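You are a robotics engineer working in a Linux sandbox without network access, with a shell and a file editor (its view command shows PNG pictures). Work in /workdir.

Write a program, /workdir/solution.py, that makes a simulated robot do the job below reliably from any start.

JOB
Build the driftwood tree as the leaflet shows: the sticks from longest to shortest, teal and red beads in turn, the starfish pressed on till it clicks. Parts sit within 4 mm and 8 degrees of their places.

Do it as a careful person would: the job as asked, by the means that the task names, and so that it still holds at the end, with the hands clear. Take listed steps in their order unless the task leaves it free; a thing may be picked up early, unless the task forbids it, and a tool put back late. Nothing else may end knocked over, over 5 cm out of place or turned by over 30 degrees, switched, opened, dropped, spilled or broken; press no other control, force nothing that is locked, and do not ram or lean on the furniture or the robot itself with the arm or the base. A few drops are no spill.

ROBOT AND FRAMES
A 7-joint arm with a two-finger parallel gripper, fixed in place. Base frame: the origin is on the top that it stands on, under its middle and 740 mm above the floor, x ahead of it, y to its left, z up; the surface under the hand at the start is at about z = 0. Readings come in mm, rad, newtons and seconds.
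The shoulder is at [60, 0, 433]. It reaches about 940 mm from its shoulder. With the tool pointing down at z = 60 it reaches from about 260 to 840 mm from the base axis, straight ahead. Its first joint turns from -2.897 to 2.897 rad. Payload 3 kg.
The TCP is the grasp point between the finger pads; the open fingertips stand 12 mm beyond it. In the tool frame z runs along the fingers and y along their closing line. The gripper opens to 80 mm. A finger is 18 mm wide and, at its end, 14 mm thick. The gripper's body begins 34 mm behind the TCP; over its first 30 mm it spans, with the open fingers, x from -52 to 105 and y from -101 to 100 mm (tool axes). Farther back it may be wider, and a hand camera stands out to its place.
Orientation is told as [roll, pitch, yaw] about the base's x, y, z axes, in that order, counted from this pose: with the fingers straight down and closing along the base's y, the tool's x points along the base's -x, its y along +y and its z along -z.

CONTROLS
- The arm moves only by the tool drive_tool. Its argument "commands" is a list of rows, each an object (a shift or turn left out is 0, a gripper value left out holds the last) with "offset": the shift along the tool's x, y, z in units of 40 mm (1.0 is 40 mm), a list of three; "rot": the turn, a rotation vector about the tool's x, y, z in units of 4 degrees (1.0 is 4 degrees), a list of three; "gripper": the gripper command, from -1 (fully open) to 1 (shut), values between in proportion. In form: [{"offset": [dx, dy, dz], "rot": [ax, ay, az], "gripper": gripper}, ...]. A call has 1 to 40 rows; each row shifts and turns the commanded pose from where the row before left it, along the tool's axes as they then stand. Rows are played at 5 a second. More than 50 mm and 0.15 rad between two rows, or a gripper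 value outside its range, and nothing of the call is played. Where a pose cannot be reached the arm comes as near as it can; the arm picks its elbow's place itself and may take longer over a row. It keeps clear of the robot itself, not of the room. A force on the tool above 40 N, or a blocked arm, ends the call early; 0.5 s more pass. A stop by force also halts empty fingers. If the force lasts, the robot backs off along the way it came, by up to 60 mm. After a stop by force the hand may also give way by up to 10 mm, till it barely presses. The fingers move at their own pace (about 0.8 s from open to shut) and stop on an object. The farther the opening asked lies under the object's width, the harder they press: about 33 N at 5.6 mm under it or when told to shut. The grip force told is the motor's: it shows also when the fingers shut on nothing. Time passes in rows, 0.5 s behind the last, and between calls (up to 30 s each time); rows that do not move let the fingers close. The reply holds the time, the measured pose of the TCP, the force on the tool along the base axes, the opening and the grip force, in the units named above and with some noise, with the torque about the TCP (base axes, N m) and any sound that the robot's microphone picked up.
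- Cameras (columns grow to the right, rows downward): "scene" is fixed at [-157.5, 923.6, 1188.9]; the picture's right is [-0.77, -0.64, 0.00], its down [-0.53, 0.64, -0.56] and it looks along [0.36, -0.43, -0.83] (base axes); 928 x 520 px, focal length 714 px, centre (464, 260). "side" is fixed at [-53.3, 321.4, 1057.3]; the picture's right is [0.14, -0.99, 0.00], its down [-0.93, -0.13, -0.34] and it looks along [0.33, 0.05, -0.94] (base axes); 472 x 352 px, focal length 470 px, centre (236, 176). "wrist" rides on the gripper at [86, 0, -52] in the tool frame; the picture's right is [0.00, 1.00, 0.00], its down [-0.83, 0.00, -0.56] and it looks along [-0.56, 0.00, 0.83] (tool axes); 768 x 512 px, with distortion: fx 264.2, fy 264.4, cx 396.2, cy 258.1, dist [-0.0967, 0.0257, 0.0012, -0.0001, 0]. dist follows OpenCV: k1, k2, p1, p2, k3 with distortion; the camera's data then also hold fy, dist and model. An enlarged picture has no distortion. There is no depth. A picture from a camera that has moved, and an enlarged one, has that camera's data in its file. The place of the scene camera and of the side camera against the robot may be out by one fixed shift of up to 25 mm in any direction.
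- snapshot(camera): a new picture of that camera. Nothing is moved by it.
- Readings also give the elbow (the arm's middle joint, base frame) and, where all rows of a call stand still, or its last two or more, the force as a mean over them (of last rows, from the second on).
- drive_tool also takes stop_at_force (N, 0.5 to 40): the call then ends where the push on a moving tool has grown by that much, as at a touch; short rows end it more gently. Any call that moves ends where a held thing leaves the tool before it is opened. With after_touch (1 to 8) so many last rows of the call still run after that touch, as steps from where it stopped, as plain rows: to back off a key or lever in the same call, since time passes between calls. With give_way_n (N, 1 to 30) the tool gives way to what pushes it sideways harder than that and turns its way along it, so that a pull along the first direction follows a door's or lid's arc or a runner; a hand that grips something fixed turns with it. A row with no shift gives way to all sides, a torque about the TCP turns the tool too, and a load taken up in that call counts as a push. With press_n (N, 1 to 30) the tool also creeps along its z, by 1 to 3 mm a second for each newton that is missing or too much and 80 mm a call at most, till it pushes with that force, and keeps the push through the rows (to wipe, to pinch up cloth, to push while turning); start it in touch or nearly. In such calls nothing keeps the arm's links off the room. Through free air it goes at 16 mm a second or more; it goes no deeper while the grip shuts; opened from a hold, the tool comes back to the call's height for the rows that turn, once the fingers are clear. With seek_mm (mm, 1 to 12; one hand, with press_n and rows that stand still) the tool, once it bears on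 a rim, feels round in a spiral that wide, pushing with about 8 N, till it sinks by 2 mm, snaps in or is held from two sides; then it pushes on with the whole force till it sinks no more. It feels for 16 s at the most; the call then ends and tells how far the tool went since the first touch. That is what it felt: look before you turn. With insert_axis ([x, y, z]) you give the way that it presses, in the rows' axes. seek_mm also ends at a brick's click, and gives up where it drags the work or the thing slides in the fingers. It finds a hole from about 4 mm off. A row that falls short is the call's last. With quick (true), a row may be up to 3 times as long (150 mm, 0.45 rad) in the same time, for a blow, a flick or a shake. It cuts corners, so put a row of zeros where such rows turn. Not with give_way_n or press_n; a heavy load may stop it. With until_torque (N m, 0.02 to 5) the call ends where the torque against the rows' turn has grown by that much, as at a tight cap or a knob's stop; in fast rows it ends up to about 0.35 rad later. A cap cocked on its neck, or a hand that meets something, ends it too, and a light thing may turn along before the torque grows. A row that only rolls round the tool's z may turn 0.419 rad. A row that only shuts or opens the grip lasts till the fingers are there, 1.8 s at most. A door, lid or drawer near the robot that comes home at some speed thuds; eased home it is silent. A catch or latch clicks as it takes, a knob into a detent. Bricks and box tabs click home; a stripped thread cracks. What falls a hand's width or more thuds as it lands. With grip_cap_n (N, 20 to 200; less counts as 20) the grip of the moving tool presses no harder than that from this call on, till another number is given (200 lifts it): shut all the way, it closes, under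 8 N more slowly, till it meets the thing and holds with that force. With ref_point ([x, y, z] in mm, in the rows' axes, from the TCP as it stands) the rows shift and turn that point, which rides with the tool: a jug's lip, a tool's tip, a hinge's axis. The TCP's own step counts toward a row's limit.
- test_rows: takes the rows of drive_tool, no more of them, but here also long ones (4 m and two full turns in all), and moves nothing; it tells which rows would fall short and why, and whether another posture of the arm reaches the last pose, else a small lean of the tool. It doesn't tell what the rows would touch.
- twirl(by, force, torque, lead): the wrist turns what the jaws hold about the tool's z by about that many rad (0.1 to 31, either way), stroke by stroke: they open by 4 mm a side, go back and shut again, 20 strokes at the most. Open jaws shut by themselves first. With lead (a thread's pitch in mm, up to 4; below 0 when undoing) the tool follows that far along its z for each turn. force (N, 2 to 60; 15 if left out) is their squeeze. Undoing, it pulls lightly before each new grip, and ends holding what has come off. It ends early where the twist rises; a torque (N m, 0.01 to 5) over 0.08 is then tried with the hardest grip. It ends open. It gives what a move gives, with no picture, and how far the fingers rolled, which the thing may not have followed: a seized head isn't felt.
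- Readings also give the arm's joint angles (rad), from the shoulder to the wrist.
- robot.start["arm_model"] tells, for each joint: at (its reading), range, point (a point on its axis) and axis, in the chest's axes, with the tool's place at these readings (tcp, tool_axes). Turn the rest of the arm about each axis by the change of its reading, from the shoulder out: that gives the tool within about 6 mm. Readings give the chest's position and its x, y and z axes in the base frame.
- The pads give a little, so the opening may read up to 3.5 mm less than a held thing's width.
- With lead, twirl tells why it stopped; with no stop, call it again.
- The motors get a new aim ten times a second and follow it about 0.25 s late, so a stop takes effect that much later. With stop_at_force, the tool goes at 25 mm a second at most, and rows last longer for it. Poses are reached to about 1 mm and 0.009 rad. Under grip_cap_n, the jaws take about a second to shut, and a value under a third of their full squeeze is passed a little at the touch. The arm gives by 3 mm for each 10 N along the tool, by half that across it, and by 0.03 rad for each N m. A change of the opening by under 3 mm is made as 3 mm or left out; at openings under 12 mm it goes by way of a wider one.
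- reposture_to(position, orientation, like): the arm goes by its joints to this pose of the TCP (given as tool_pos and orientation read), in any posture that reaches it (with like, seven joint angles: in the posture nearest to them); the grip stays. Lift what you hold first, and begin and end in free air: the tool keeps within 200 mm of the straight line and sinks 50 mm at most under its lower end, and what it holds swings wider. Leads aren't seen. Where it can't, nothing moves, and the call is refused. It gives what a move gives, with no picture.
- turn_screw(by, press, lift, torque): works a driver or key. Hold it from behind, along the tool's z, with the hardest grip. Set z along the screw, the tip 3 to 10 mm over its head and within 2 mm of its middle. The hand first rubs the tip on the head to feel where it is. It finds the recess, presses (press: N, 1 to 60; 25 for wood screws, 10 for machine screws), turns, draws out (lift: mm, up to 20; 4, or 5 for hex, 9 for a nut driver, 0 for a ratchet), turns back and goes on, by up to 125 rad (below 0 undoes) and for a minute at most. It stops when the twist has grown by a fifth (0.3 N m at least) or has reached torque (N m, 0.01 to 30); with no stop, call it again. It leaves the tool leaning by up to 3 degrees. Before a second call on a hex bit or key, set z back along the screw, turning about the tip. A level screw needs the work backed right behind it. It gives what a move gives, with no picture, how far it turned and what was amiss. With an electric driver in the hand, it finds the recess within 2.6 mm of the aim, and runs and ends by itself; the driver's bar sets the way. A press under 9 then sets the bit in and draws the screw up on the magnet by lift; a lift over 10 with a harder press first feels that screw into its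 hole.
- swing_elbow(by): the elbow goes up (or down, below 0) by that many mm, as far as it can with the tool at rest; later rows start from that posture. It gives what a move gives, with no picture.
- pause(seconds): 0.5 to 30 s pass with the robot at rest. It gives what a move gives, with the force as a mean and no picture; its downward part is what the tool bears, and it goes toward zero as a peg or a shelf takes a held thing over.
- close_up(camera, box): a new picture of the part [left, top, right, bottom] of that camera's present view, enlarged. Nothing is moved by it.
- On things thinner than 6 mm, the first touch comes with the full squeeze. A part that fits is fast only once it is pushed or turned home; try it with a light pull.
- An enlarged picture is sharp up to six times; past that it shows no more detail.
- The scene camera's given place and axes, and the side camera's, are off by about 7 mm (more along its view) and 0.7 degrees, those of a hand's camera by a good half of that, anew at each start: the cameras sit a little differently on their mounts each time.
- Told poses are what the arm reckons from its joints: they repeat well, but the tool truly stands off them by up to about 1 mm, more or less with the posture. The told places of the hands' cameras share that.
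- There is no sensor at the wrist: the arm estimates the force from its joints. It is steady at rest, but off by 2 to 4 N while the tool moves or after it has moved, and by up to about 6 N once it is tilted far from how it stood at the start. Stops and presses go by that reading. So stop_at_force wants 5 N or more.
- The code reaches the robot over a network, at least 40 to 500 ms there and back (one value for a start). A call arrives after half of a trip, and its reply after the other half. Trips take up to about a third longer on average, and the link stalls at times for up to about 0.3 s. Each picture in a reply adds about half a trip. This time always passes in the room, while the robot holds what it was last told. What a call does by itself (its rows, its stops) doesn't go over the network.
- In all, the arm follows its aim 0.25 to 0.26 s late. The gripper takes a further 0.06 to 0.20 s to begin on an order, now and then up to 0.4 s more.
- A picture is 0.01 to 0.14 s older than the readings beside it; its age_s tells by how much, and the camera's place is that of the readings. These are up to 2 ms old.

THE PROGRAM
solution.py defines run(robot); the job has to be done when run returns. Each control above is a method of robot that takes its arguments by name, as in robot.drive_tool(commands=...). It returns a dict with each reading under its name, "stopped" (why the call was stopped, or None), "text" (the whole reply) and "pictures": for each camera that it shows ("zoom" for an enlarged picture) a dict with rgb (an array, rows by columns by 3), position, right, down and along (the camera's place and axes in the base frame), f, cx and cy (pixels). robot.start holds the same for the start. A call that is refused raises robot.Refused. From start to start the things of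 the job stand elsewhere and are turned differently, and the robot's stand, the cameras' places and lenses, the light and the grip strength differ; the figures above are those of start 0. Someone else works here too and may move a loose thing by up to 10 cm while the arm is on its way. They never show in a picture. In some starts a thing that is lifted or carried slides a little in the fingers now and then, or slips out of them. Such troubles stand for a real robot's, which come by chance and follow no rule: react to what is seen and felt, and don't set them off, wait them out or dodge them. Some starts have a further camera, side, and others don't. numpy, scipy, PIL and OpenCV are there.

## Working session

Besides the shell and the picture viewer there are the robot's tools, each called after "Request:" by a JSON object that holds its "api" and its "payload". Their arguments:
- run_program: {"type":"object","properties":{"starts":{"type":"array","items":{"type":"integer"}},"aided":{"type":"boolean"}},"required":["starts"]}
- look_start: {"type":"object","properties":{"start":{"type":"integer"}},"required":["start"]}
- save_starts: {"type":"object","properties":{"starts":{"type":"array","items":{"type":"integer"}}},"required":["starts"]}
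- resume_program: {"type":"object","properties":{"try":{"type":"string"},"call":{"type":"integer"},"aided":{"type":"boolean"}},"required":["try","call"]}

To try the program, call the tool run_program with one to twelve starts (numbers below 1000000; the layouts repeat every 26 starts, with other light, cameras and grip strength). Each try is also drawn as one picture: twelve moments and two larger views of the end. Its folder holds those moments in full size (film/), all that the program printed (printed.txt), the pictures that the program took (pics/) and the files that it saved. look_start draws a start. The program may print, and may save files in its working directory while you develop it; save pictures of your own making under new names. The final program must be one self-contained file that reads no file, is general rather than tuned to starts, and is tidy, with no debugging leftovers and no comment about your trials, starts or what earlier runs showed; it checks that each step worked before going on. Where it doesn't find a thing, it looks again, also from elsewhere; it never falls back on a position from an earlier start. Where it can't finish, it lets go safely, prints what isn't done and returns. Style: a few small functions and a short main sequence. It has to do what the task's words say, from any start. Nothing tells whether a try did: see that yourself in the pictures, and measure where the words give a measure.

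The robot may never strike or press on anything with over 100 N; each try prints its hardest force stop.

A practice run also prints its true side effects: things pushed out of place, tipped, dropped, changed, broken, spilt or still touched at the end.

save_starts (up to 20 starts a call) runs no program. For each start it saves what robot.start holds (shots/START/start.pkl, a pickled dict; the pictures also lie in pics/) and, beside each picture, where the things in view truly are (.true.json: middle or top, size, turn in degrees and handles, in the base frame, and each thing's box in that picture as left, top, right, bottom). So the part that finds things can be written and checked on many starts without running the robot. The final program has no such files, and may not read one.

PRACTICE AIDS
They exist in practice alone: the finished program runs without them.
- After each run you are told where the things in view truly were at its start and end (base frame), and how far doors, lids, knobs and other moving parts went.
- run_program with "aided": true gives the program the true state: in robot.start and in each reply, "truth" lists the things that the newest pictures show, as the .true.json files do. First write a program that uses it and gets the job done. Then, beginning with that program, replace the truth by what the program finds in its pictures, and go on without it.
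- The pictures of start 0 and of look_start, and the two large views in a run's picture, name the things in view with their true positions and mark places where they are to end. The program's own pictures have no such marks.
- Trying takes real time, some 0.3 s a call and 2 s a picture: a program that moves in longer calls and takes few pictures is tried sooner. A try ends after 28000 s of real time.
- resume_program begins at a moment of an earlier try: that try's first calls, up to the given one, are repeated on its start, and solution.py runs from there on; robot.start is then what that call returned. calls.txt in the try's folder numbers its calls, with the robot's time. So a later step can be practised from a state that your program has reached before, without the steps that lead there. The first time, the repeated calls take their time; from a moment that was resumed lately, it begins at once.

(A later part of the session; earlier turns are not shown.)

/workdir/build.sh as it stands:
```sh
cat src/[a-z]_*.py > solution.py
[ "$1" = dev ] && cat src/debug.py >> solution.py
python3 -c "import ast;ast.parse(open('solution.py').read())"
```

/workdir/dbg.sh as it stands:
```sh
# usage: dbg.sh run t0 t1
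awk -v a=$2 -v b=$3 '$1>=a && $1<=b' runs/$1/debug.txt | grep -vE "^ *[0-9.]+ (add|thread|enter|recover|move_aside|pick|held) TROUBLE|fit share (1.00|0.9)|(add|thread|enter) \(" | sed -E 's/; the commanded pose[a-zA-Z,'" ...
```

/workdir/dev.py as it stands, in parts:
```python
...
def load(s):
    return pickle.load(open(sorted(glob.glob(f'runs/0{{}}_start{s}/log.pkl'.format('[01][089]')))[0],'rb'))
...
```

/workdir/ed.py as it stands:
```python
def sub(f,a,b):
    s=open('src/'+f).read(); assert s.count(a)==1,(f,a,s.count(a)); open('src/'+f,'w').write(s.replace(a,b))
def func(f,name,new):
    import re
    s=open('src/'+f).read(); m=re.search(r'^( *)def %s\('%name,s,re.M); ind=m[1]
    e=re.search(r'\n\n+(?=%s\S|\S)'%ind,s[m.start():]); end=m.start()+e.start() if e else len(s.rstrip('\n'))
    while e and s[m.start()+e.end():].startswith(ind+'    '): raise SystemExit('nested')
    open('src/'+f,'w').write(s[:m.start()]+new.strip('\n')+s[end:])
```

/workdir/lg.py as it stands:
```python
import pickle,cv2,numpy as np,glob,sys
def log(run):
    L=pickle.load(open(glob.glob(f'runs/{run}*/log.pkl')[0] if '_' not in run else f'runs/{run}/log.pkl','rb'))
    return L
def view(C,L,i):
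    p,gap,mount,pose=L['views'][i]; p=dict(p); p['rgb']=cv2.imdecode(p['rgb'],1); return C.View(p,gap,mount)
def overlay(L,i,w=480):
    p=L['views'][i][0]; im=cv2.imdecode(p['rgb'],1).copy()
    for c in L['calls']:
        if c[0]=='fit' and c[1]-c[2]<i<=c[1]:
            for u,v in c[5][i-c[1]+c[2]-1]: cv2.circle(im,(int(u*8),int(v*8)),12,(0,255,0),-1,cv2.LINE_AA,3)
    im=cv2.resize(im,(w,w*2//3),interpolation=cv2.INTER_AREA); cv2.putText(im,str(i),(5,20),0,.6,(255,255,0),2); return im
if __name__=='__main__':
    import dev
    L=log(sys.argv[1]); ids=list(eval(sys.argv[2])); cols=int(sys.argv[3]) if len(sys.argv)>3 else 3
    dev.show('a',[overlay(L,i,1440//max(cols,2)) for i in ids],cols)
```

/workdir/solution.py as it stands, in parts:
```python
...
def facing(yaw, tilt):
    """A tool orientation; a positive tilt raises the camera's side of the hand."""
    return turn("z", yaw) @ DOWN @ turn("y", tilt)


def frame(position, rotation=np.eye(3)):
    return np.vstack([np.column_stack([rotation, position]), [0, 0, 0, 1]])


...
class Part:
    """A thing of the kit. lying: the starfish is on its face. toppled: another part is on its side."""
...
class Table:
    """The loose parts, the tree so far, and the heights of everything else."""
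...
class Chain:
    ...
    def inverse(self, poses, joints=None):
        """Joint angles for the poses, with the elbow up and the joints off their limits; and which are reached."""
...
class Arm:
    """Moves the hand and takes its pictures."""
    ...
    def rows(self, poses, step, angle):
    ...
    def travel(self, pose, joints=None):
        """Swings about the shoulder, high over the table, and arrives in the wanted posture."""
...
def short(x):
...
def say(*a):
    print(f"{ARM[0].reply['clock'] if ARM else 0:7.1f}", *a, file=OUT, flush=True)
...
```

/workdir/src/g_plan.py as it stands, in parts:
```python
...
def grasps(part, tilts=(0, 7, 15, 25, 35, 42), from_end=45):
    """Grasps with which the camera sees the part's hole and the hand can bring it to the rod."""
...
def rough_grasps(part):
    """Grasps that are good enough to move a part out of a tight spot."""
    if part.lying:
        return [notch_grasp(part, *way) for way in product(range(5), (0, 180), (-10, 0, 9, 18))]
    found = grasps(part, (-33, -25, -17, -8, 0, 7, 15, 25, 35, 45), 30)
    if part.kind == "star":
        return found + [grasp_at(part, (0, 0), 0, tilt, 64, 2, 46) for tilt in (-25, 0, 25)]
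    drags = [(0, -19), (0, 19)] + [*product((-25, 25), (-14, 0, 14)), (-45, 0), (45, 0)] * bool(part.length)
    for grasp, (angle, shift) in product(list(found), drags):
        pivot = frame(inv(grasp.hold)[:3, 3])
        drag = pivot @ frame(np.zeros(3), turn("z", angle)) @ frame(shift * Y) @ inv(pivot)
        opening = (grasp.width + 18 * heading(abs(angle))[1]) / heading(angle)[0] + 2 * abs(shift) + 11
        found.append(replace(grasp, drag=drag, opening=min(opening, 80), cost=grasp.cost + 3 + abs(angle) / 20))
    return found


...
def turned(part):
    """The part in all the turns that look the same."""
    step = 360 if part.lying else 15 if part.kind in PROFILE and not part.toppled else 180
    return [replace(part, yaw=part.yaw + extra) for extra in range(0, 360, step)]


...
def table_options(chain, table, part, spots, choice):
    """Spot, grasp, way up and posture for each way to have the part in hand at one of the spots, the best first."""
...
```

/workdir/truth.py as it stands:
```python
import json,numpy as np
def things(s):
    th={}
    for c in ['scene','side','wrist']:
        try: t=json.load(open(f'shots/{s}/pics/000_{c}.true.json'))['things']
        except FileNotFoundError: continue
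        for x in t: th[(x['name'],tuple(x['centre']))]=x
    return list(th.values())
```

View /workdir/view/a.png

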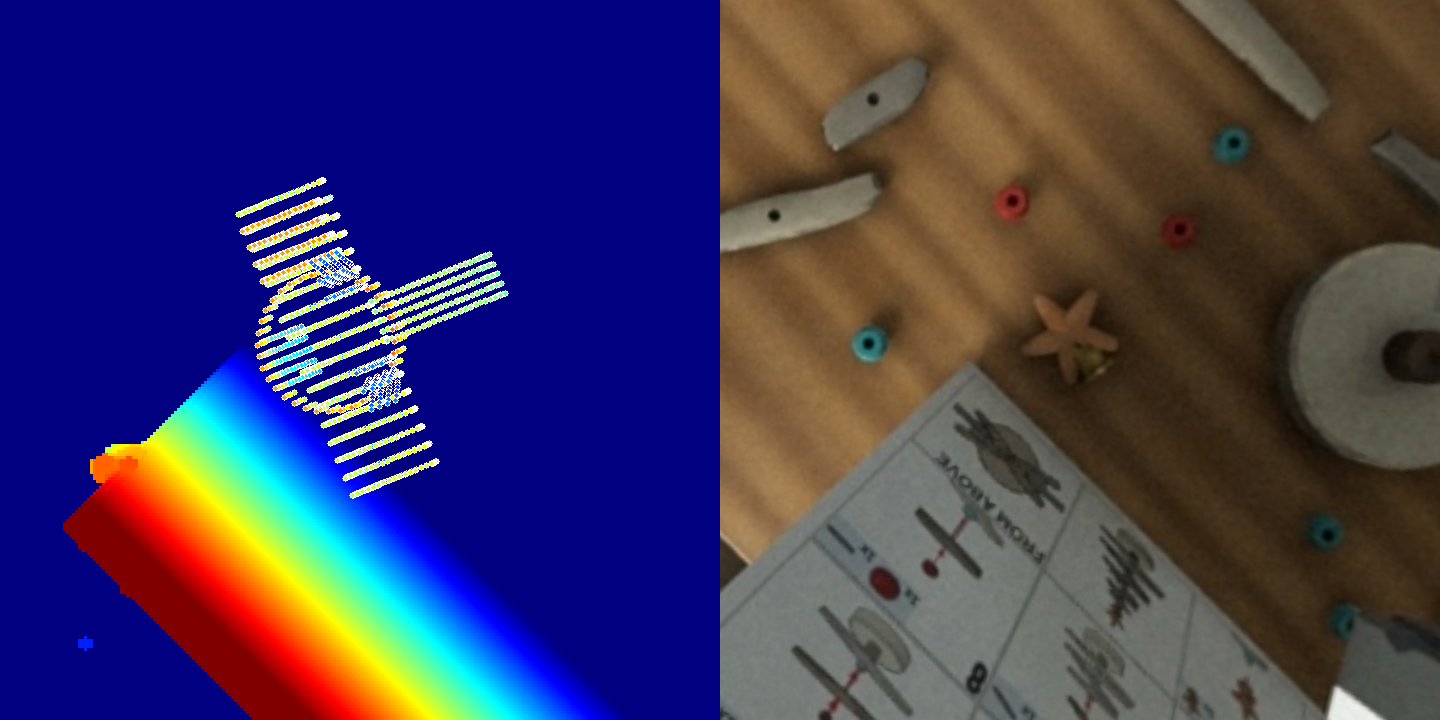

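```bash
cd /workdir; sh dbg.sh 020_start17 90 1130 200 | grep -vE "fit share|height|joints|stock|put_down TR|star_in" | cut -c1-190
```

```text
  128.3 look_at (<trunk [282.9 125.8] 0>) -> True [v 14]
  132.7 first_reachable () -> (<trunk [282.9 125.8] 75>, <grasp at [ 0.   0.  16.7] rv [ 0. 42.  0.] w 31.0>, (<pose [282.9 125.8  16.7] [46. 42.]>)) [v 14]
  137.2 measured <trunk [283.3 126.1] 75> [v 15]
  147.0 pick True [v 15]
  157.8 first_reachable () -> (<trunk [ 82. 424.] 87>, <grasp at [-0.5  0.2 16.7] rv [-0.3 41.8 -0. ] w 30.1>, (<pose [ 81.8 423.6  16.7] [-0. 42.]>)) [v 16]
  162.7    reply stopped in row 1: touch[81.8, 423.8, 26.5] [-0.9, -0.8, 2.1] 28.3 []
  162.7 touch_down () -> False [v 16]
  174.6 first_reachable () -> (<trunk [524. -32.] -4>, <grasp at [-0.5  0.2 16.7] rv [-0.3 41.8 -0. ] w 30.1>, (<pose [523.6 -31.8  16.7] [-0. 42.]>)) [v 16]
  179.5    reply stopped in row 1: touch[524.4, -32.1, 26.2] [-0.4, -0.3, 1.5] 28.3 []
  179.5 touch_down () -> False [v 16]
  185.1 first_reachable () -> (<trunk [392.   6.] 1>, <grasp at [-0.5  0.2 16.7] rv [-0.3 41.8 -0. ] w 30.1>, (<pose [391.5   6.2  16.7] [-0. 42.]>)) [v 16]
  190.0    reply stopped in row 1: touch[391.3, 6.7, 26.4] [0.7, -1.2, 2.0] 28.3 []
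  190.0 touch_down () -> False [v 16]
  197.5 first_reachable () -> (<trunk [282.9 125.8] 0>, <grasp at [-0.5  0.2 16.7] rv [-0.3 41.8 -0. ] w 30.1>, (<pose [282.4 126.   16.7] [-30.  42.]>)) [v 16]
  202.5    reply stopped in row 1: touch[283.0, 126.3, 26.2] [-0.2, 1.1, 1.9] 28.3 []
  202.5 touch_down () -> False [v 16]
  213.1 first_reachable () -> (<trunk [260. -14.] 26>, <grasp at [-0.5  0.2 16.7] rv [-0.3 41.8 -0. ] w 30.1>, (<pose [259.5 -14.   16.7] [30. 42.]>)) [v 16]
  218.3    reply stopped in row 1: touch[259.6, -14.1, 26.3] [-0.3, 0.3, 2.0] 28.3 []
  218.3 touch_down () -> False [v 16]
  225.7 first_reachable () -> (<trunk [ 390. -154.] 65>, <grasp at [-0.5  0.2 16.7] rv [-0.3 41.8 -0. ] w 30.1>, (<pose [ 389.6 -154.3   16.7] [90. 42.]>)) [v 16]
  230.6    reply stopped in row 1: touch[389.8, -154.2, 26.3] [-0.2, -0.8, 2.3] 28.3 []
  230.6 touch_down () -> False [v 16]
  244.8 first_reachable () -> (<trunk [302. 654.] 160>, <grasp at [-0.5  0.2 16.7] rv [-0.3 41.8 -0. ] w 30.1>, (<pose [302.4 653.7  16.7] [90. 42.]>)) [v 16]
  249.8    reply stopped in row 1: touch[302.6, 654.2, 26.2] [1.5, -0.7, 2.3] 28.3 []
  249.8 touch_down () -> False [v 16]
  249.8 first_reachable () -> None [v 16]
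  264.7 first_reachable () -> (<trunk [310. 224.] 282>, <grasp at [-0.5  0.2 16.7] rv [-0.3 41.8 -0. ] w 30.1>, (<pose [310.1 224.5  16.7] [-120.   42.]>)) [v 16]
  269.6    reply stopped in row 1: touch[310.0, 224.6, 26.3] [1.3, 0.6, 2.5] 28.3 []
  269.6 touch_down () -> False [v 16]
  283.7 first_reachable () -> (<trunk [428. 600.] 178>, <grasp at [-0.5  0.2 16.7] rv [-0.3 41.8 -0. ] w 30.1>, (<pose [428.4 599.8  16.7] [120.  42.]>)) [v 16]
  288.6    reply stopped in row 1: touch[427.7, 600.6, 26.2] [0.7, 0.1, 1.8] 28.3 []
  288.6 touch_down () -> False [v 16]
  297.9 first_reachable () -> (<trunk [116. 300.] 79>, <grasp at [-0.5  0.2 16.7] rv [-0.3 41.8 -0. ] w 30.1>, (<pose [115.7 299.6  16.7] [-0. 42.]>)) [v 16]
  302.8    reply stopped in row 1: touch[116.0, 300.0, 26.2] [0.4, -3.1, 1.9] 28.3 []
  302.8 touch_down () -> False [v 16]
  302.8 first_reachable () -> None [v 16]
  315.0 first_reachable () -> (<trunk [196. 224.] -1>, <grasp at [-0.5  0.2 16.7] rv [-0.3 41.8 -0. ] w 30.1>, (<pose [195.5 224.2  16.7] [-60.  42.]>)) [v 16]
  320.1    reply stopped in row 1: touch[195.0, 224.0, 26.2] [-1.1, -0.2, 0.2] 28.3 []
  320.1 touch_down () -> False [v 16]
  329.7 first_reachable () -> (<trunk [386. 148.] 264>, <grasp at [-0.5  0.2 16.7] rv [-0.3 41.8 -0. ] w 30.1>, (<pose [386.2 148.4  16.7] [-120.   42.]>)) [v 16]
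  334.6    reply stopped in row 1: touch[386.4, 148.4, 26.1] [-0.2, -0.1, 3.4] 28.3 []
  334.6 touch_down () -> False [v 16]
  354.8 first_reachable () -> (<trunk [158. 486.] 139>, <grasp at [-0.5  0.2 16.7] rv [-0.3 41.8 -0. ] w 30.1>, (<pose [158.2 485.6  16.7] [60. 42.]>)) [v 16]
  359.8    reply stopped in row 1: touch[157.9, 485.9, 25.9] [-0.4, -0.9, 3.3] 28.3 []
  359.8 touch_down () -> False [v 16]
  359.8 first_reachable () -> None [v 16]
  369.0 first_reachable () -> (<trunk [ 16. 568.] 64>, <grasp at [-0.5  0.2 16.7] rv [-0.3 41.8 -0. ] w 30.1>, (<pose [ 15.6 567.7  16.7] [-30.  42.]>)) [v 16]
  373.9    reply stopped in row 1: touch[16.3, 568.3, 26.2] [-0.1, -1.3, 1.4] 28.3 []
  373.9 touch_down () -> False [v 16]
  380.2    reply stopped in row 9: the held thing left the tool[236.1, 448.4, 363.6] [-0.6, -0.1, 0.2] 0.0 []
  380.2 first_reachable TROUBLE the arm was stopped: stopped in row 9: the held thing left the tool
  381.9 LOST <trunk [236.2 448.6] 0> <pose [235.8 448.4 363.5] [-30.  42.]>
  387.1 look_at (<trunk [171.5 190.8] -114 toppled>) -> True [v 18]
  387.1 first_reachable () -> None [v 18]
  387.1 pick False [v 18]
  392.4 first_reachable () -> (<trunk [185.   61.5] -114 toppled>, <grasp at [-0.  31.2 14. ] rv [ 76.  107.3 -82.9] w 0.0>, (<pose [171.5 190.8  45.7] [-54.  25.]>)) [v 18]
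  399.8    reply stopped in row 8: touch[171.6, 191.3, 43.7] [-0.1, -0.9, 0.4] 0.0 []
  399.8 touch_down () -> True [v 18]
  401.5    reply stopped in row 6: the force on the tool passed its limit at 40 N (the readings are from after the stop)[173.1, 182.7, 43.7] [-0.3, 0.7, -0.4] 0.0 []
  401.5 slid [-0.3, 0.7, -0.4]
  405.5 slide_out (<trunk [173.  182.2] -114 toppled>) -> None [v 18]
  405.5 set_upright (<trunk [173.  182.2] -114 toppled>) -> None [v 18]
  409.7 look_at (<trunk [173.1 188.8] 65 toppled>) -> True [v 20]
  409.7 first_reachable () -> None [v 20]
  409.7 pick False [v 20]
  414.6 first_reachable () -> (<trunk [179.8 109. ] 65 toppled>, <grasp at [ 0.  31.2 14. ] rv [ 67.2 -27.4  61.6] w 0.0>, (<pose [173.1 188.8  45.7] [-54.  25.]>)) [v 20]
  421.6    reply stopped in row 8: touch[173.1, 188.8, 43.7] [-0.3, 0.3, 1.8] 0.0 []
  421.6 touch_down () -> True [v 20]
  427.9 slid [0.6, -0.3, 0.8]
  428.7    reply None None [179.7, 108.3, 48.5] [0.0, -0.3, 0.3] 0.0 ["out of reach, approached as far as the arm can: row 1 (row 1: the arm would meet the robot's body; short by 19.0 mm and
  428.7 slide_out (<trunk [179.7 108.2] 65 toppled>) -> None [v 20]
  428.7 set_upright (<trunk [179.7 108.2] 65 toppled>) -> None [v 20]
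  429.5    reply None None [179.6, 108.1, 50.6] [-0.4, -1.2, -0.5] 0.0 ["out of reach, approached as far as the arm can: row 1 (row 1: the arm would meet the robot's body; short by 23.0 mm a
  432.9 look_at (<trunk [167.7 170.8] -105 toppled>) -> True [v 22]
  432.9 first_reachable () -> None [v 22]
  432.9 pick False [v 22]
  440.4 first_reachable () -> (<trunk [188.7  93.6] -105 toppled>, <grasp at [-0.  31.2 14. ] rv [ 82.4  97.5 -69.2] w 0.0>, (<pose [167.7 170.8  45.7] [-58.  25.]>)) [v 22]
  447.4    reply stopped in row 7: touch[167.5, 171.1, 43.7] [-0.1, 0.4, 1.8] 0.0 []
  447.4 touch_down () -> True [v 22]
  449.9    reply stopped in row 9: touch[172.0, 152.1, 46.7] [-0.1, 1.8, 0.2] 0.0 []
  449.9 slid [-0.1, 1.8, 0.2]
  453.4    reply None None [172.8, 151.8, 154.0] [-0.3, 0.5, 0.9] 0.0 ["out of reach, approached as far as the arm can: row 5 (row 5: the arm would meet the robot's body; short by 15.0 mm an
  453.4 slide_out (<trunk [172.2 151.8] -105 toppled>) -> None [v 22]
  453.4 set_upright (<trunk [172.2 151.8] -105 toppled>) -> None [v 22]
  454.2    reply None None [172.8, 151.8, 154.0] [-0.1, 0.4, 0.9] 0.0 ["out of reach, approached as far as the arm can: row 1 (row 1: the arm would meet the robot's body; short by 23.0 mm an
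  455.2    reply None None [189.5, 174.7, 191.3] [-1.0, 0.1, -0.8] 0.0 ["out of reach, approached as far as the arm can: row 2 (row 2: the arm would meet the robot's body; short by 7.0 mm an
  459.4 look_at (<trunk [173.4 165.8] -17 toppled>) -> True [v 24]
  459.4 first_reachable () -> None [v 24]
  459.4 pick False [v 24]
  465.1 first_reachable () -> (<trunk [191.4  87.8] -17 toppled>, <grasp at [ 0.  31.2 14. ] rv [91.2 31.3  8. ] w 0.0>, (<pose [173.4 165.8  45.7] [-58.  25.]>)) [v 24]
  472.3    reply stopped in row 8: touch[173.7, 166.7, 43.6] [0.6, 0.4, -0.7] 0.0 []
  472.3 touch_down () -> True [v 24]
  474.2    reply stopped in row 6: touch[175.4, 157.6, 46.5] [0.4, -1.2, 1.0] 0.0 []
  474.2 slid [0.4, -1.2, 1.0]
  477.7    reply None None [174.8, 157.5, 161.5] [0.6, -0.1, -0.1] 0.0 ["out of reach, approached as far as the arm can: row 5 (row 5: the arm would meet the robot's body; short by 8.0 mm an
  477.7 slide_out (<trunk [175.1 156.7] -17 toppled>) -> None [v 24]
  477.7 set_upright (<trunk [175.1 156.7] -17 toppled>) -> None [v 24]
  480.1    reply None None [175.0, 157.6, 161.5] [0.8, -0.1, 0.0] 0.0 ["out of reach, approached as far as the arm can: row 1 (row 1: the arm would meet the robot's body; short by 23.0 mm an
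  480.9    reply None None [175.0, 157.6, 161.5] [0.9, -0.1, -0.2] 0.0 ["out of reach, approached as far as the arm can: row 1 (row 1: the arm would meet the robot's body; short by 23.0 mm a
  481.9    reply None None [184.3, 169.9, 181.8] [0.0, -0.9, 0.3] 0.0 ["out of reach, approached as far as the arm can: row 2 (row 2: the arm would meet the robot's body; short by 26.0 mm an
  486.0 look_at (<trunk [175.3 167.1] 75 toppled>) -> True [v 26]
  491.7 first_reachable () -> (<trunk [175.3 167.1] 255 toppled>, <grasp at [ 0.   2.1 14. ] rv [100.8 100.8 -41.8] w 31.0>, (<pose [175.3 167.1  16.6] [-70.  45.]>)) [v 26]
  496.3 measured <trunk [174.9 167.7] -105 toppled> [v 27]
  508.2 pick True [v 27]
  514.4 first_reachable () -> (<trunk [194. 674.] 79>, <grasp at [ 0.   0.  16.1] rv [  0.  -19.9   0. ] w 28.3>, (<pose [194.  674.   16.1] [  0. -20.]>)) [v 27]
  520.8    reply stopped in row 5: touch[194.3, 674.6, 19.3] [0.8, -0.5, 2.6] 28.3 []
  520.8 touch_down () -> True [v 27]
  525.8 put_down () -> None [v 27]
  525.8 set_upright (<trunk [194. 674.] 79>) -> None [v 27]
  530.5 look_at (<trunk [193.2 668.4] 0>) -> True [v 28]
  530.5 recover (<trunk [193.2 668.4] 0>) -> None [v 28]
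  531.9 look_at (<trunk [193.3 668.5] 0>) -> True [v 29]
  537.6 first_reachable () -> (<trunk [193.3 668.5] 75>, <grasp at [ 0.   0.  15.7] rv [ 0. 15.  0.] w 31.0>, (<pose [193.3 668.5  15.7] [-4. 15.]>)) [v 29]
  541.9 measured <trunk [193.  669.2] 75> [v 30]
  553.9 pick True [v 30]
  557.9 held <grasp at [ 3.4 -0.1 16.1] rv [-0.2 15.   0.1] w 28.3> [v 31]
  561.3 rod_fit () -> [325.9  390.36] [v 33]
  561.3 held <grasp at [ 3.4 -0.2 16.2] rv [-0.2 15.   0.1] w 28.3> [v 34]
  573.1    reply None thud [327.7, 392.7, 245.9] [0.1, -0.7, 0.7] 44.4 []
  582.2 sits () -> True [v 35]
  584.7 look_at (<stick228 [199.9 387.1] 98>) -> True [v 36]
  584.7 first_reachable () -> None [v 36]
  584.7 pick False [v 36]
  584.7 first_reachable () -> None [v 36]
  584.7 slide_out TROUBLE the hand cannot get at the stick
  590.7 look_at (<stick258 [250.7 547.9] -179>) -> True [v 37]
  590.7 recover (<stick258 [250.7 547.9] -179>) -> None [v 37]
  594.1 look_at (<stick228 [199.8 387. ] 98>) -> True [v 38]
  594.1 first_reachable () -> None [v 38]
  594.1 pick False [v 38]
  594.1 first_reachable () -> None [v 38]
  594.1 slide_out TROUBLE the hand cannot get at the stick
  599.0 look_at (<stick258 [251.  548.3] -179>) -> True [v 39]
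  599.0 recover (<stick258 [251.  548.3] -179>) -> None [v 39]
  603.0 look_at (<stick228 [200.2 386.7] 98>) -> True [v 40]
  603.0 first_reachable () -> None [v 40]
  603.0 pick False [v 40]
  603.0 first_reachable () -> None [v 40]
  603.0 slide_out TROUBLE the hand cannot get at the stick
  608.1 look_at (<stick258 [251.  548.4] -179>) -> True [v 41]
  687.8 survey () -> True [v 55]
  687.8 recover (<stick258 [251.  548.4] -179>) -> None [v 55]
  723.7 look_at (<star [ 225.  -134.5] 20 lying>) -> True [v 56]
  731.5 first_reachable () -> (<star [ 225.  -134.5] 20 lying>, <grasp at [-8.   7.1 30.3] rv [-66.2 -69.4  40.5] w 40.0>, (<pose [ 251.9 -117.2   16. ] [-21.  18.]>)) [v 56]
  735.2 measured <star [ 226.4 -139.3] 25 lying> [v 57]
  739.5    reply stopped in row 1: touch[250.9, -119.3, 38.4] [1.6, 0.2, 5.4] 52.8 []
  754.6 look_at (<stick258 [251.1 548. ] -179>) -> True [v 58]
  754.6 recover (<stick258 [251.1 548. ] -179>) -> None [v 58]
  770.5 look_at (<star [ 229.  -141.5] 30 lying>) -> True [v 59]
  780.9 first_reachable () -> (<star [ 229.  -141.5] 30 lying>, <grasp at [-7.2  0.  25.3] rv [  0. -81.   0.] w 40.0>, (<pose [ 251.6 -128.4   16. ] [64. 18.]>)) [v 59]
  784.3 measured <star [ 226.9 -139.2] 28 lying> [v 60]
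  795.7 pick True [v 60]
  799.3 first_reachable () -> (<star [464. -30.] -4 lying>, <grasp at [-6.9 -0.1 24.6] rv [  0.  -80.8  -0.2] w 36.4>, (<pose [489.3 -31.9  15.8] [ 0. 18.]>)) [v 60]
  806.0    reply stopped in row 7: touch[489.5, -32.3, 16.7] [-1.1, 1.0, 0.9] 36.0 []
  806.0 touch_down () -> True [v 60]
  810.8 put_down () -> None [v 60]
  810.8 move_aside (<star [464. -30.] -4 lying>) -> None [v 60]
  823.5 look_at (<stick258 [251. 548.] -179>) -> True [v 61]
  831.0 first_reachable () -> (<stick258 [251. 548.] 1>, <grasp at [38.   0.  15.7] rv [ 0. 15.  0.] w 28.0>, (<pose [289.  548.9  15.7] [-66.  15.]>)) [v 61]
  835.2 measured <stick258 [251.1 548.8] 1> [v 62]
  846.1 pick True [v 62]
  848.8 held <grasp at [38.2 -0.5 15.8] rv [-0.2 15.2  0.1] w 24.5> [v 63]
  852.1 rod_fit () -> [325.77 390.68] [v 65]
  852.1 held <grasp at [38.4 -0.6 16. ] rv [-0.2 15.2  0.1] w 24.5> [v 66]
  858.7 held <grasp at [38.7 -0.5 15.7] rv [-0.2 15.2  0.1] w 24.5> [v 67]
  864.3    reply None thud [350.7, 419.3, 191.6] [1.3, -0.8, 2.1] 41.6 []
  870.9 sits () -> True [v 68]
  873.2 look_at (<teal [338.3 286. ] 0>) -> True [v 69]
  882.4 first_reachable () -> (<teal [338.3 286. ] 300>, <grasp at [ 0.   0.  16.7] rv [ 0. 42.  0.] w 22.0>, (<pose [338.3 286.   16.7] [-106.   42.]>)) [v 69]
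  886.5 measured <teal [338.8 286.1] 300> [v 70]
  897.5 pick True [v 70]
  905.5 held <grasp at [ 1.1  0.1 15.8] rv [-0.1 42.1 -0.5] w 21.3> [v 71]
  909.0 rod_fit () -> [325.86 390.27] [v 73]
  909.0 held <grasp at [ 0.9 -0.3 15.3] rv [-0.1 42.1 -0.5] w 21.3> [v 74]
  921.9    reply None thud [326.1, 390.7, 181.8] [-1.4, -1.0, 2.2] 35.0 []
  931.9 sits () -> True [v 75]
  937.9 look_at (<stick228 [200.  387.2] 98>) -> True [v 76]
  943.0 first_reachable () -> (<stick228 [200.  387.2] 98>, <grasp at [63.   0.  16.8] rv [ 0. 35.  0.] w 28.0>, (<pose [191.7 449.6  16.8] [24. 35.]>)) [v 76]
  947.1 measured <stick228 [200.3 387.2] 98> [v 77]
  956.2 pick True [v 77]
  967.6 first_reachable () -> (<stick228 [358. -80.] -15>, <grasp at [62.6 -0.4 16.8] rv [-0.1 35.3 -0.4] w 23.4>, (<pose [418.4 -96.6  16.8] [ 0. 35.]>)) [v 78]
  973.8    reply stopped in row 6: touch[418.4, -96.8, 17.8] [1.3, 0.0, 2.9] 23.4 []
  973.8 touch_down () -> True [v 78]
  978.8 put_down () -> None [v 78]
  982.2 look_at (<stick228 [354.7 -82.9] 167>) -> True [v 79]
  982.2 recover (<stick228 [354.7 -82.9] 167>) -> None [v 79]
  988.8 look_at (<stick228 [354.7 -82.5] 167>) -> True [v 80]
  993.3 first_reachable () -> (<stick228 [354.7 -82.5] 347>, <grasp at [63.   0.  16.8] rv [ 0. 35.  0.] w 28.0>, (<pose [416.1 -96.8  16.8] [ 2. 35.]>)) [v 80]
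  997.3 measured None [v 81]
 1006.3 look_at (<stick228 [321.6 -18.7] 169>) -> True [v 82]
 1006.3 recover (<stick228 [321.6 -18.7] 169>) -> None [v 82]
 1013.7 look_at (<stick228 [321.2 -18.7] 169>) -> True [v 83]
 1018.4 first_reachable () -> (<stick228 [321.2 -18.7] 349>, <grasp at [14.   0.  16.8] rv [ 0. 35.  0.] w 28.0>, (<pose [335.  -21.3  16.8] [-6. 35.]>)) [v 83]
 1022.6 measured <stick228 [321.3 -18.6] 349> [v 84]
 1033.9 pick True [v 84]
 1040.6 held <grasp at [14.2  0.1 16.6] rv [ 0.1 35.2  0.4] w 25.2> [v 85]
 1043.8 rod_fit () -> [325.65 390.18] [v 87]
 1043.8 held <grasp at [14.6 -0.1 16.6] rv [ 0.1 35.2  0.4] w 25.2> [v 88]
 1066.8 sits () -> True [v 89]
 1071.0 look_at (<red [449.  266.3] 0>) -> True [v 90]
 1074.9 first_reachable () -> (<red [449.  266.3] 150>, <grasp at [-0.   0.  16.5] rv [ 0. 25.  0.] w 22.0>, (<pose [449.  266.3  16.5] [116.  25.]>)) [v 90]
 1079.0 measured <red [449.9 266.2] 150> [v 91]
 1090.0 pick True [v 91]
 1094.8 held <grasp at [ 1.2 -0.6 15.8] rv [-0.  25.   0.1] w 20.3> [v 92]
 1098.6 rod_fit () -> [325.77 390.47] [v 94]
 1098.6 held <grasp at [ 0.9 -0.5 16.2] rv [-0.  25.   0.1] w 20.3> [v 95]
 1109.5    reply None thud [327.1, 390.8, 244.8] [-0.1, 0.9, 0.8] 35.0 []
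 1117.7 sits () -> True [v 96]
 1125.1 look_at (<stick198 [201.4 735.5] 178>) -> True [v 97]
 1127.5 first_reachable () -> (<stick198 [201.4 735.5] 178>, <grasp at [14.   0.  16.8] rv [ 0. 35.  0.] w 28.0>, (<pose [187.5 736.1  16.8] [98. 35.]>)) [v 97]
```

```bash
cd /workdir; sh dbg.sh 020_start17 1130 2500 200 | grep -E "167\.|166\.|168\.|None|reply (st|None None)|TROUBLE" | grep -vE "stock|thud|recover" | cut -c1-230 | head -40
```

```text
 1193.6    reply stopped in row 1: the force on the tool passed its limit at 40 N (the readings are from after the stop)[345.4, 189.0, 17.2] [1.0, 1.0, 0.0] 20.6 []
 1253.8    reply stopped in row 5: the held thing left the tool[165.0, 616.6, 92.9] [2.3, 0.3, -0.4] 0.0 []
 1267.6 first_reachable () -> (<stick168 [181.2 612.3] 165>, <grasp at [14.   0.  16.8] rv [ 0. 35.  0.] w 28.0>, (<pose [167.7 616.   16.8] [85. 35.]>)) [v 114]
 1627.5 look_at (<teal [167.1 -13.8] 0>) -> True [v 163]
 1631.5 first_reachable () -> None [v 163]
 1634.9 look_at (<teal [167.5 -13.8] 0>) -> True [v 164]
 1648.0 first_reachable () -> None [v 164]
 1648.0 first_reachable () -> None [v 164]
 1648.0 slide_out TROUBLE the hand cannot get at the teal
 1656.8 look_at (<teal [167.8 -14. ] 0>) -> True [v 165]
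 1658.2 look_at (<teal [167.4 -13.9] 0>) -> True [v 166]
 1662.5 first_reachable () -> None [v 166]
 1665.8 look_at (<teal [167.9 -13.6] 0>) -> True [v 167]
 1684.5 first_reachable () -> None [v 167]
 1684.5 first_reachable () -> None [v 167]
 1684.5 slide_out TROUBLE the hand cannot get at the teal
 1693.1 look_at (<teal [167.2 -13.7] 0>) -> True [v 168]
 1694.5 look_at (<teal [167.7 -14.2] 0>) -> True [v 169]
 1698.6 first_reachable () -> None [v 169]
 1701.9 look_at (<teal [167.3 -14.5] 0>) -> True [v 170]
 1715.0 first_reachable () -> None [v 170]
 1715.0 first_reachable () -> None [v 170]
 1715.0 slide_out TROUBLE the hand cannot get at the teal
 1723.3 look_at (<teal [167.8 -13.8] 0>) -> True [v 171]
 1724.7 look_at (<teal [167.1 -14. ] 0>) -> True [v 172]
 1728.8 first_reachable () -> None [v 172]
 1732.1 look_at (<teal [167.6 -13.6] 0>) -> True [v 173]
 1750.6 first_reachable () -> None [v 173]
 1750.6 first_reachable () -> None [v 173]
 1750.6 slide_out TROUBLE the hand cannot get at the teal
 1759.2 look_at (<teal [167.2 -13.7] 0>) -> True [v 174]
 1875.1 look_at (<teal [167.6 -13.8] 0>) -> True [v 189]
 1879.1 first_reachable () -> None [v 189]
 1882.5 look_at (<teal [167.7 -13.7] 0>) -> True [v 190]
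 1898.8 first_reachable () -> None [v 190]
 1898.8 first_reachable () -> None [v 190]
 1898.8 slide_out TROUBLE the hand cannot get at the teal
 1907.5 look_at (<teal [167.5 -13.5] 0>) -> True [v 191]
 1908.9 look_at (<teal [167.3 -13.7] 0>) -> True [v 192]
 1912.9 first_reachable () -> None [v 192]
```

```bash
cd /workdir; cat t4.py; python3 - <<'E'
import lg,numpy as np
L=lg.log('020_start17'); m=L['start']['arm_model']; print(np.round(m['range'],2)); print(np.round(m['point'])); print(np.round(m['axis'],2)); print(m['at'],m['tcp'])
E
```

```text
import dev,lg,numpy as np,time,pickle,cv2
C=dev.code()
L=lg.log('013_start0'); P,S,cl=L['tables'][-1]
for n in (7,1):
    T=C.Table(); T.parts=[C.Part(**p) for p in P]; T.stand=C.Part(**S); T.stand.xy=np.array([309.5,330.3]); T.clutter=np.float32(cl); T.direction=60
    part=T.parts[0]
    for k,l in C.STEPS[:n]: T.stack(C.Part(k,T.stand.xy,0,l),60+C.FAN.get(l,0))
    corners = np.stack(T.cells(np.array([p['xy'] for p in L['tables'][0][0]]))[::-1], 1); cv2.fillConvexPoly(T.proven, cv2.convexHull(np.int32(corners)), 1)
    ch=C.Chain(L['start'])
    rate=T.crowding(part); print('part', rate(C.carry(part.pose()[None],C.part_points(part))), np.round(T.clutter[T.cells(np.array([[x,416] for x in range(456,490,4)]))]))
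    t=time.time(); o=next(C.slide_options(ch,T,part),None); print(o and (o[0],C.polar(o[2][0]),o[2][0][:3,3],o[1].cost),time.time()-t)
[[-2.86  2.86]
 [-1.73  1.73]
 [-2.86  2.86]
 [ 0.1   3.04]
 [-2.86  2.86]
 [-0.58  3.12]
 [-3.65  2.08]]
[[ 60.   0.   0.]
 [ 60.   0.   0.]
 [ 35. -27. 314.]
 [ 87.  36. 324.]
 [310. 298. 133.]
 [310. 298. 133.]
 [367. 365.  26.]]
[[ 0.    0.    1.  ]
 [-0.73  0.69  0.  ]
 [-0.08 -0.08  0.99]
 [-0.76  0.64 -0.01]
 [ 0.49  0.57 -0.66]
 [-0.76  0.65  0.  ]
 [-0.    0.   -1.  ]]
[0.81297, -0.11711, 0.05847, 2.40541, 0.00942, 0.85294, 0.86464] [366.6, 364.9, -73.9]
```

```bash
cd /workdir; python3 - <<'E'
from ed import *
sub('g_plan.py','product(range(5), (0, 180)','product((0, 2, 3), (0, 180)')
E
cat > src/x_reach.txt <<'E'

def _run(robot):
    L = pickle.load(open("/workdir/runs/020_start17/log.pkl", "rb"))
    arm, table = Arm(robot), Table()
    parts, stand, cl = L["tables"][0]
    table.parts, table.stand, table.clutter = [], Part(**stand), np.float32(cl)
    p = Part("teal", np.array([167., -14.]))
    for spot, grasp, way, joints in table_options(arm.chain, table, p, turned(p), grasps(p, (-33, -25, -17, -8, 0, 7, 15, 25, 35, 45, 52))):
        arm.travel(way[-1], joints)
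        t = robot.test_rows(commands=arm.rows(way[::-1], 2000, 90))["text"]
        say(short(way[0]), np.round(way[-1][:3, 3]), np.round(arm.chain.inverse(way[0][None], joints[None])[0][0], 2), t[:420].replace("\n", " "))
E
sh build.sh dev; cat src/x_reach.txt >> solution.py
```

```text
(no output)
```

Request:
{"api": "run_program", "payload": {"starts": [17], "aided": true}}

```text
start 17: the program ran to its end; ended at 11 s after 10 calls; force stops 0; side effects: none; picture: runs/021_start17/film.png
truly, at the start (base frame, mm): stone tree stand middle [326.0, 390.0, 137.0], turned -85.0 degrees; trunk piece middle [283.0, 126.0, 14.0], turned 65.0 degrees; driftwood stick middle [251.0, 549.0, 8.0], turned 0.0 degrees; teal bead middle [346.0, 189.0, 7.0], turned 62.0 degrees; driftwood stick middle [205.0, 389.0, 8.0], turned -92.0 degrees; red bead middle [286.0, 68.0, 7.0], turned -156.0 degrees; driftwood stick middle [202.0, 736.0, 8.0], turned -3.0 degrees; teal bead middle [167.0, -14.0, 7.0], turned -144.0 degrees; driftwood stick middle [179.0, 615.0, 8.0], turned -13.0 degrees; red bead middle [338.0, 79.0, 7.0], turned -167.0 degrees; driftwood stick middle [471.0, 96.0, 8.0], turned 176.0 degrees; teal bead middle [339.0, 286.0, 7.0], turned 78.0 degrees; driftwood stick middle [422.0, 677.0, 8.0], turned -161.0 degrees; red bead middle [450.0, 266.0, 7.0], turned 74.0 degrees; driftwood stick middle [435.0, 184.0, 8.0], turned -61.0 degrees; teal bead middle [235.0, 180.0, 7.0], turned 154.0 degrees
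truly, at the end (base frame, mm): stone tree stand middle [326.0, 390.0, 137.0], turned -85.0 degrees; trunk piece middle [283.0, 126.0, 14.0], turned 65.0 degrees; driftwood stick middle [251.0, 549.0, 8.0], turned 0.0 degrees; teal bead middle [346.0, 189.0, 7.0], turned 62.0 degrees; driftwood stick middle [205.0, 389.0, 8.0], turned -92.0 degrees; red bead middle [286.0, 68.0, 7.0], turned -156.0 degrees; driftwood stick middle [202.0, 736.0, 8.0], turned -3.0 degrees; teal bead middle [167.0, -14.0, 7.0], turned -144.0 degrees; driftwood stick middle [179.0, 615.0, 8.0], turned -13.0 degrees; red bead middle [338.0, 79.0, 7.0], turned -167.0 degrees; driftwood stick middle [471.0, 96.0, 8.0], turned 176.0 degrees; teal bead middle [339.0, 286.0, 7.0], turned 78.0 degrees; driftwood stick middle [422.0, 677.0, 8.0], turned -161.0 degrees; red bead middle [450.0, 266.0, 7.0], turned 74.0 degrees; driftwood stick middle [435.0, 184.0, 8.0], turned -61.0 degrees; teal bead middle [235.0, 180.0, 7.0], turned 154.0 degrees
on rod 0 top [] fan errors [] tilt 0
```

```bash
cd /workdir; cut -c1-520 runs/021_start17/debug.txt | head -24
```

```text
    6.8 <pose [167.  -14.   16.3] [ 7. 52.]> [407. -45. 365.] [-0.08  0.78 -0.    2.74 -0.12  0.54  0.05] would fall short: row 4, 5 (row 4: the arm would meet the robot's body; short by 10.0 mm and 0.0 rad; no clear posture reaches the last pose from here; it does with the tool turned by [-0.122, 0.192, 0.14] rad about the base axes)
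    8.0 <pose [167.  -14.   16.6] [ 7. 45.]> [407. -45. 365.] [-0.09  0.75 -0.02  2.82 -0.18  0.36  0.09] would fall short: row 4, 5 (row 4: the arm would meet the robot's body; short by 23.0 mm and 0.0 rad; no clear posture reaches the last pose from here; it does with the tool turned by [-0.14, 0.192, 0.122] rad about the base axes)
    9.3 <pose [167.  -14.   16.3] [22. 52.]> [407. -45. 365.] [ 0.02  0.78 -0.01  2.74 -0.38  0.55  0.16] would fall short: row 4, 5 (row 4: the arm would meet the robot's body; short by 13.0 mm and 0.0 rad; no clear posture reaches the last pose from here; it does with the tool turned by [-0.157, 0.157, 0.14] rad about the base axes)
   11.1 <pose [167.  -14.   16.3] [-8. 52.]> [407. -45. 365.] [-0.18  0.78  0.    2.74  0.13  0.54 -0.05] would fall short: row 4, 5 (row 4: the arm would meet the robot's body; short by 8.0 mm and 0.0 rad; no clear posture reaches the last pose from here; it does with the tool turned by [-0.07, 0.209, 0.14] rad about the base axes)
```

```bash
cd /workdir; cat > src/x_reach.txt <<'E'

def _run(robot):
    import re
    arm = Arm(robot)
    for yaw, tilts in ((0, (45, 52, 56, 62)), (180, (-28, -33, -36))):
        for y in (-14, -90, 130):
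            top = frame([400, y, 365], facing(yaw, tilts[0])); arm.travel(top)
            for tilt in tilts:
                out = []
                for z in (17, 27, 40, 70):
                    R = facing(yaw, tilt)
                    t = robot.test_rows(commands=arm.rows([frame([330, y, 200], R), frame([260, y, z], R), frame([130, y, z], R)], 2000, 90))["text"]
                    m = re.search(r"\(row (\d+): (.*?); short by ([\d.]+)", t)
                    out.append(m and (m[1], m[2][-12:], 130 + float(m[3])))
                say(yaw, y, tilt, out)
E
sh build.sh dev; cat src/x_reach.txt >> solution.py; python3 - <<'E'
import numpy as np
from truth import things
for s in range(26):
    o=[]
    for t in things(s):
        if any(k in t['name'] for k in ('bead','trunk','stick','star')):
            x,y=t['centre'][:2]; d=np.hypot(max(x-138,0),max(-120-y,y-220,0))
            if d<62: o.append((t['name'][:9],x,y,round(d)))
    print(s,o)
E
```

```text
0 []
1 [('red bead', 191.0, 44.0, 53)]
2 []
3 [('red bead', 156.0, 238.0, 25), ('driftwood', 194.0, -78.0, 56)]
4 []
5 [('driftwood', 193.0, -136.0, 57)]
6 []
7 []
8 []
9 [('teal bead', 94.0, -156.0, 36)]
10 []
11 []
12 []
13 [('driftwood', 96.0, -158.0, 38)]
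14 []
15 []
16 []
17 [('teal bead', 167.0, -14.0, 29)]
18 []
19 [('red bead', 93.0, 252.0, 32)]
20 [('driftwood', 115.0, -169.0, 49)]
21 [('red bead', 196.0, 108.0, 58), ('teal bead', 175.0, 248.0, 46)]
22 []
23 [('red bead', 118.0, 257.0, 37)]
24 []
25 []
```

Request:
{"api": "run_program", "payload": {"starts": [17], "aided": true}}

```text
start 17: the program ran to its end; ended at 40 s after 97 calls; force stops 0; side effects: none; picture: runs/022_start17/film.png
truly, at the start (base frame, mm): stone tree stand middle [326.0, 390.0, 137.0], turned -85.0 degrees; trunk piece middle [283.0, 126.0, 14.0], turned 65.0 degrees; driftwood stick middle [251.0, 549.0, 8.0], turned 0.0 degrees; teal bead middle [346.0, 189.0, 7.0], turned 62.0 degrees; driftwood stick middle [205.0, 389.0, 8.0], turned -92.0 degrees; red bead middle [286.0, 68.0, 7.0], turned -156.0 degrees; driftwood stick middle [202.0, 736.0, 8.0], turned -3.0 degrees; teal bead middle [167.0, -14.0, 7.0], turned -144.0 degrees; driftwood stick middle [179.0, 615.0, 8.0], turned -13.0 degrees; red bead middle [338.0, 79.0, 7.0], turned -167.0 degrees; driftwood stick middle [471.0, 96.0, 8.0], turned 176.0 degrees; teal bead middle [339.0, 286.0, 7.0], turned 78.0 degrees; driftwood stick middle [422.0, 677.0, 8.0], turned -161.0 degrees; red bead middle [450.0, 266.0, 7.0], turned 74.0 degrees; driftwood stick middle [435.0, 184.0, 8.0], turned -61.0 degrees; teal bead middle [235.0, 180.0, 7.0], turned 154.0 degrees
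truly, at the end (base frame, mm): stone tree stand middle [326.0, 390.0, 137.0], turned -85.0 degrees; trunk piece middle [283.0, 126.0, 14.0], turned 65.0 degrees; driftwood stick middle [251.0, 549.0, 8.0], turned 0.0 degrees; teal bead middle [346.0, 189.0, 7.0], turned 62.0 degrees; driftwood stick middle [205.0, 389.0, 8.0], turned -92.0 degrees; red bead middle [286.0, 68.0, 7.0], turned -156.0 degrees; driftwood stick middle [202.0, 736.0, 8.0], turned -3.0 degrees; teal bead middle [167.0, -14.0, 7.0], turned -144.0 degrees; driftwood stick middle [179.0, 615.0, 8.0], turned -13.0 degrees; red bead middle [338.0, 79.0, 7.0], turned -167.0 degrees; driftwood stick middle [471.0, 96.0, 8.0], turned 176.0 degrees; teal bead middle [339.0, 286.0, 7.0], turned 78.0 degrees; driftwood stick middle [422.0, 677.0, 8.0], turned -161.0 degrees; red bead middle [450.0, 266.0, 7.0], turned 74.0 degrees; driftwood stick middle [435.0, 184.0, 8.0], turned -61.0 degrees; teal bead middle [235.0, 180.0, 7.0], turned 154.0 degrees
on rod 0 top [] fan errors [] tilt 0
```

```bash
cd /workdir; cut -c9-220 runs/022_start17/debug.txt | head -24
```

```text
0 -14 45 [('3', "robot's body", 186.0), ('3', "robot's body", 188.0), ('3', "robot's body", 191.0), ('3', "robot's body", 194.0)]
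0 -14 52 [('3', "robot's body", 171.0), ('3', "robot's body", 175.0), ('3', "robot's body", 179.0), ('3', "robot's body", 181.0)]
0 -14 56 [('3', "robot's body", 163.0), ('3', "robot's body", 167.0), ('3', "robot's body", 171.0), ('3', "robot's body", 173.0)]
0 -14 62 [('3', "robot's body", 152.0), ('3', "robot's body", 156.0), ('3', "robot's body", 160.0), ('3', "robot's body", 163.0)]
0 -90 45 [('3', "robot's body", 137.0), ('3', "robot's body", 141.0), ('3', "robot's body", 144.0), ('3', "robot's body", 165.0)]
0 -90 52 [None, None, ('3', "robot's body", 134.0), ('3', "robot's body", 165.0)]
0 -90 56 [None, None, None, ('3', "robot's body", 165.0)]
0 -90 62 [None, None, None, ('3', "robot's body", 165.0)]
0 130 45 [None, None, None, ('3', "robot's body", 160.0)]
0 130 52 [None, None, None, ('3', "robot's body", 161.0)]
0 130 56 [None, None, None, ('3', "robot's body", 161.0)]
0 130 62 [None, None, None, ('3', "robot's body", 161.0)]
180 -14 -28 [('3', "robot's body", 173.0), ('3', "robot's body", 173.0), ('3', "robot's body", 171.0), ('3', "robot's body", 181.0)]
180 -14 -33 [('3', "robot's body", 168.0), ('3', "robot's body", 168.0), ('3', "robot's body", 163.0), ('3', "robot's body", 177.0)]
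180 -14 -36 [('3', "robot's body", 164.0), ('3', "robot's body", 164.0), ('3', "robot's body", 158.0), ('3', "robot's body", 172.0)]
180 -90 -28 [('3', "robot's body", 173.0), ('3', "robot's body", 173.0), ('3', "robot's body", 171.0), ('3', "robot's body", 168.0)]
180 -90 -33 [('3', "robot's body", 168.0), ('3', "robot's body", 168.0), ('3', "robot's body", 163.0), ('3', "robot's body", 160.0)]
180 -90 -36 [('3', "robot's body", 164.0), ('3', "robot's body", 164.0), ('3', "robot's body", 157.0), ('3', "robot's body", 160.0)]
180 130 -28 [('3', "robot's body", 172.0), ('3', "robot's body", 172.0), ('3', "robot's body", 169.0), ('3', "robot's body", 158.0)]
180 130 -33 [('3', "robot's body", 167.0), ('3', "robot's body", 167.0), ('3', "robot's body", 161.0), ('3', "robot's body", 158.0)]
180 130 -36 [('3', "robot's body", 163.0), ('3', "robot's body", 163.0), ('3', "robot's body", 156.0), ('3', "robot's body", 160.0)]
```

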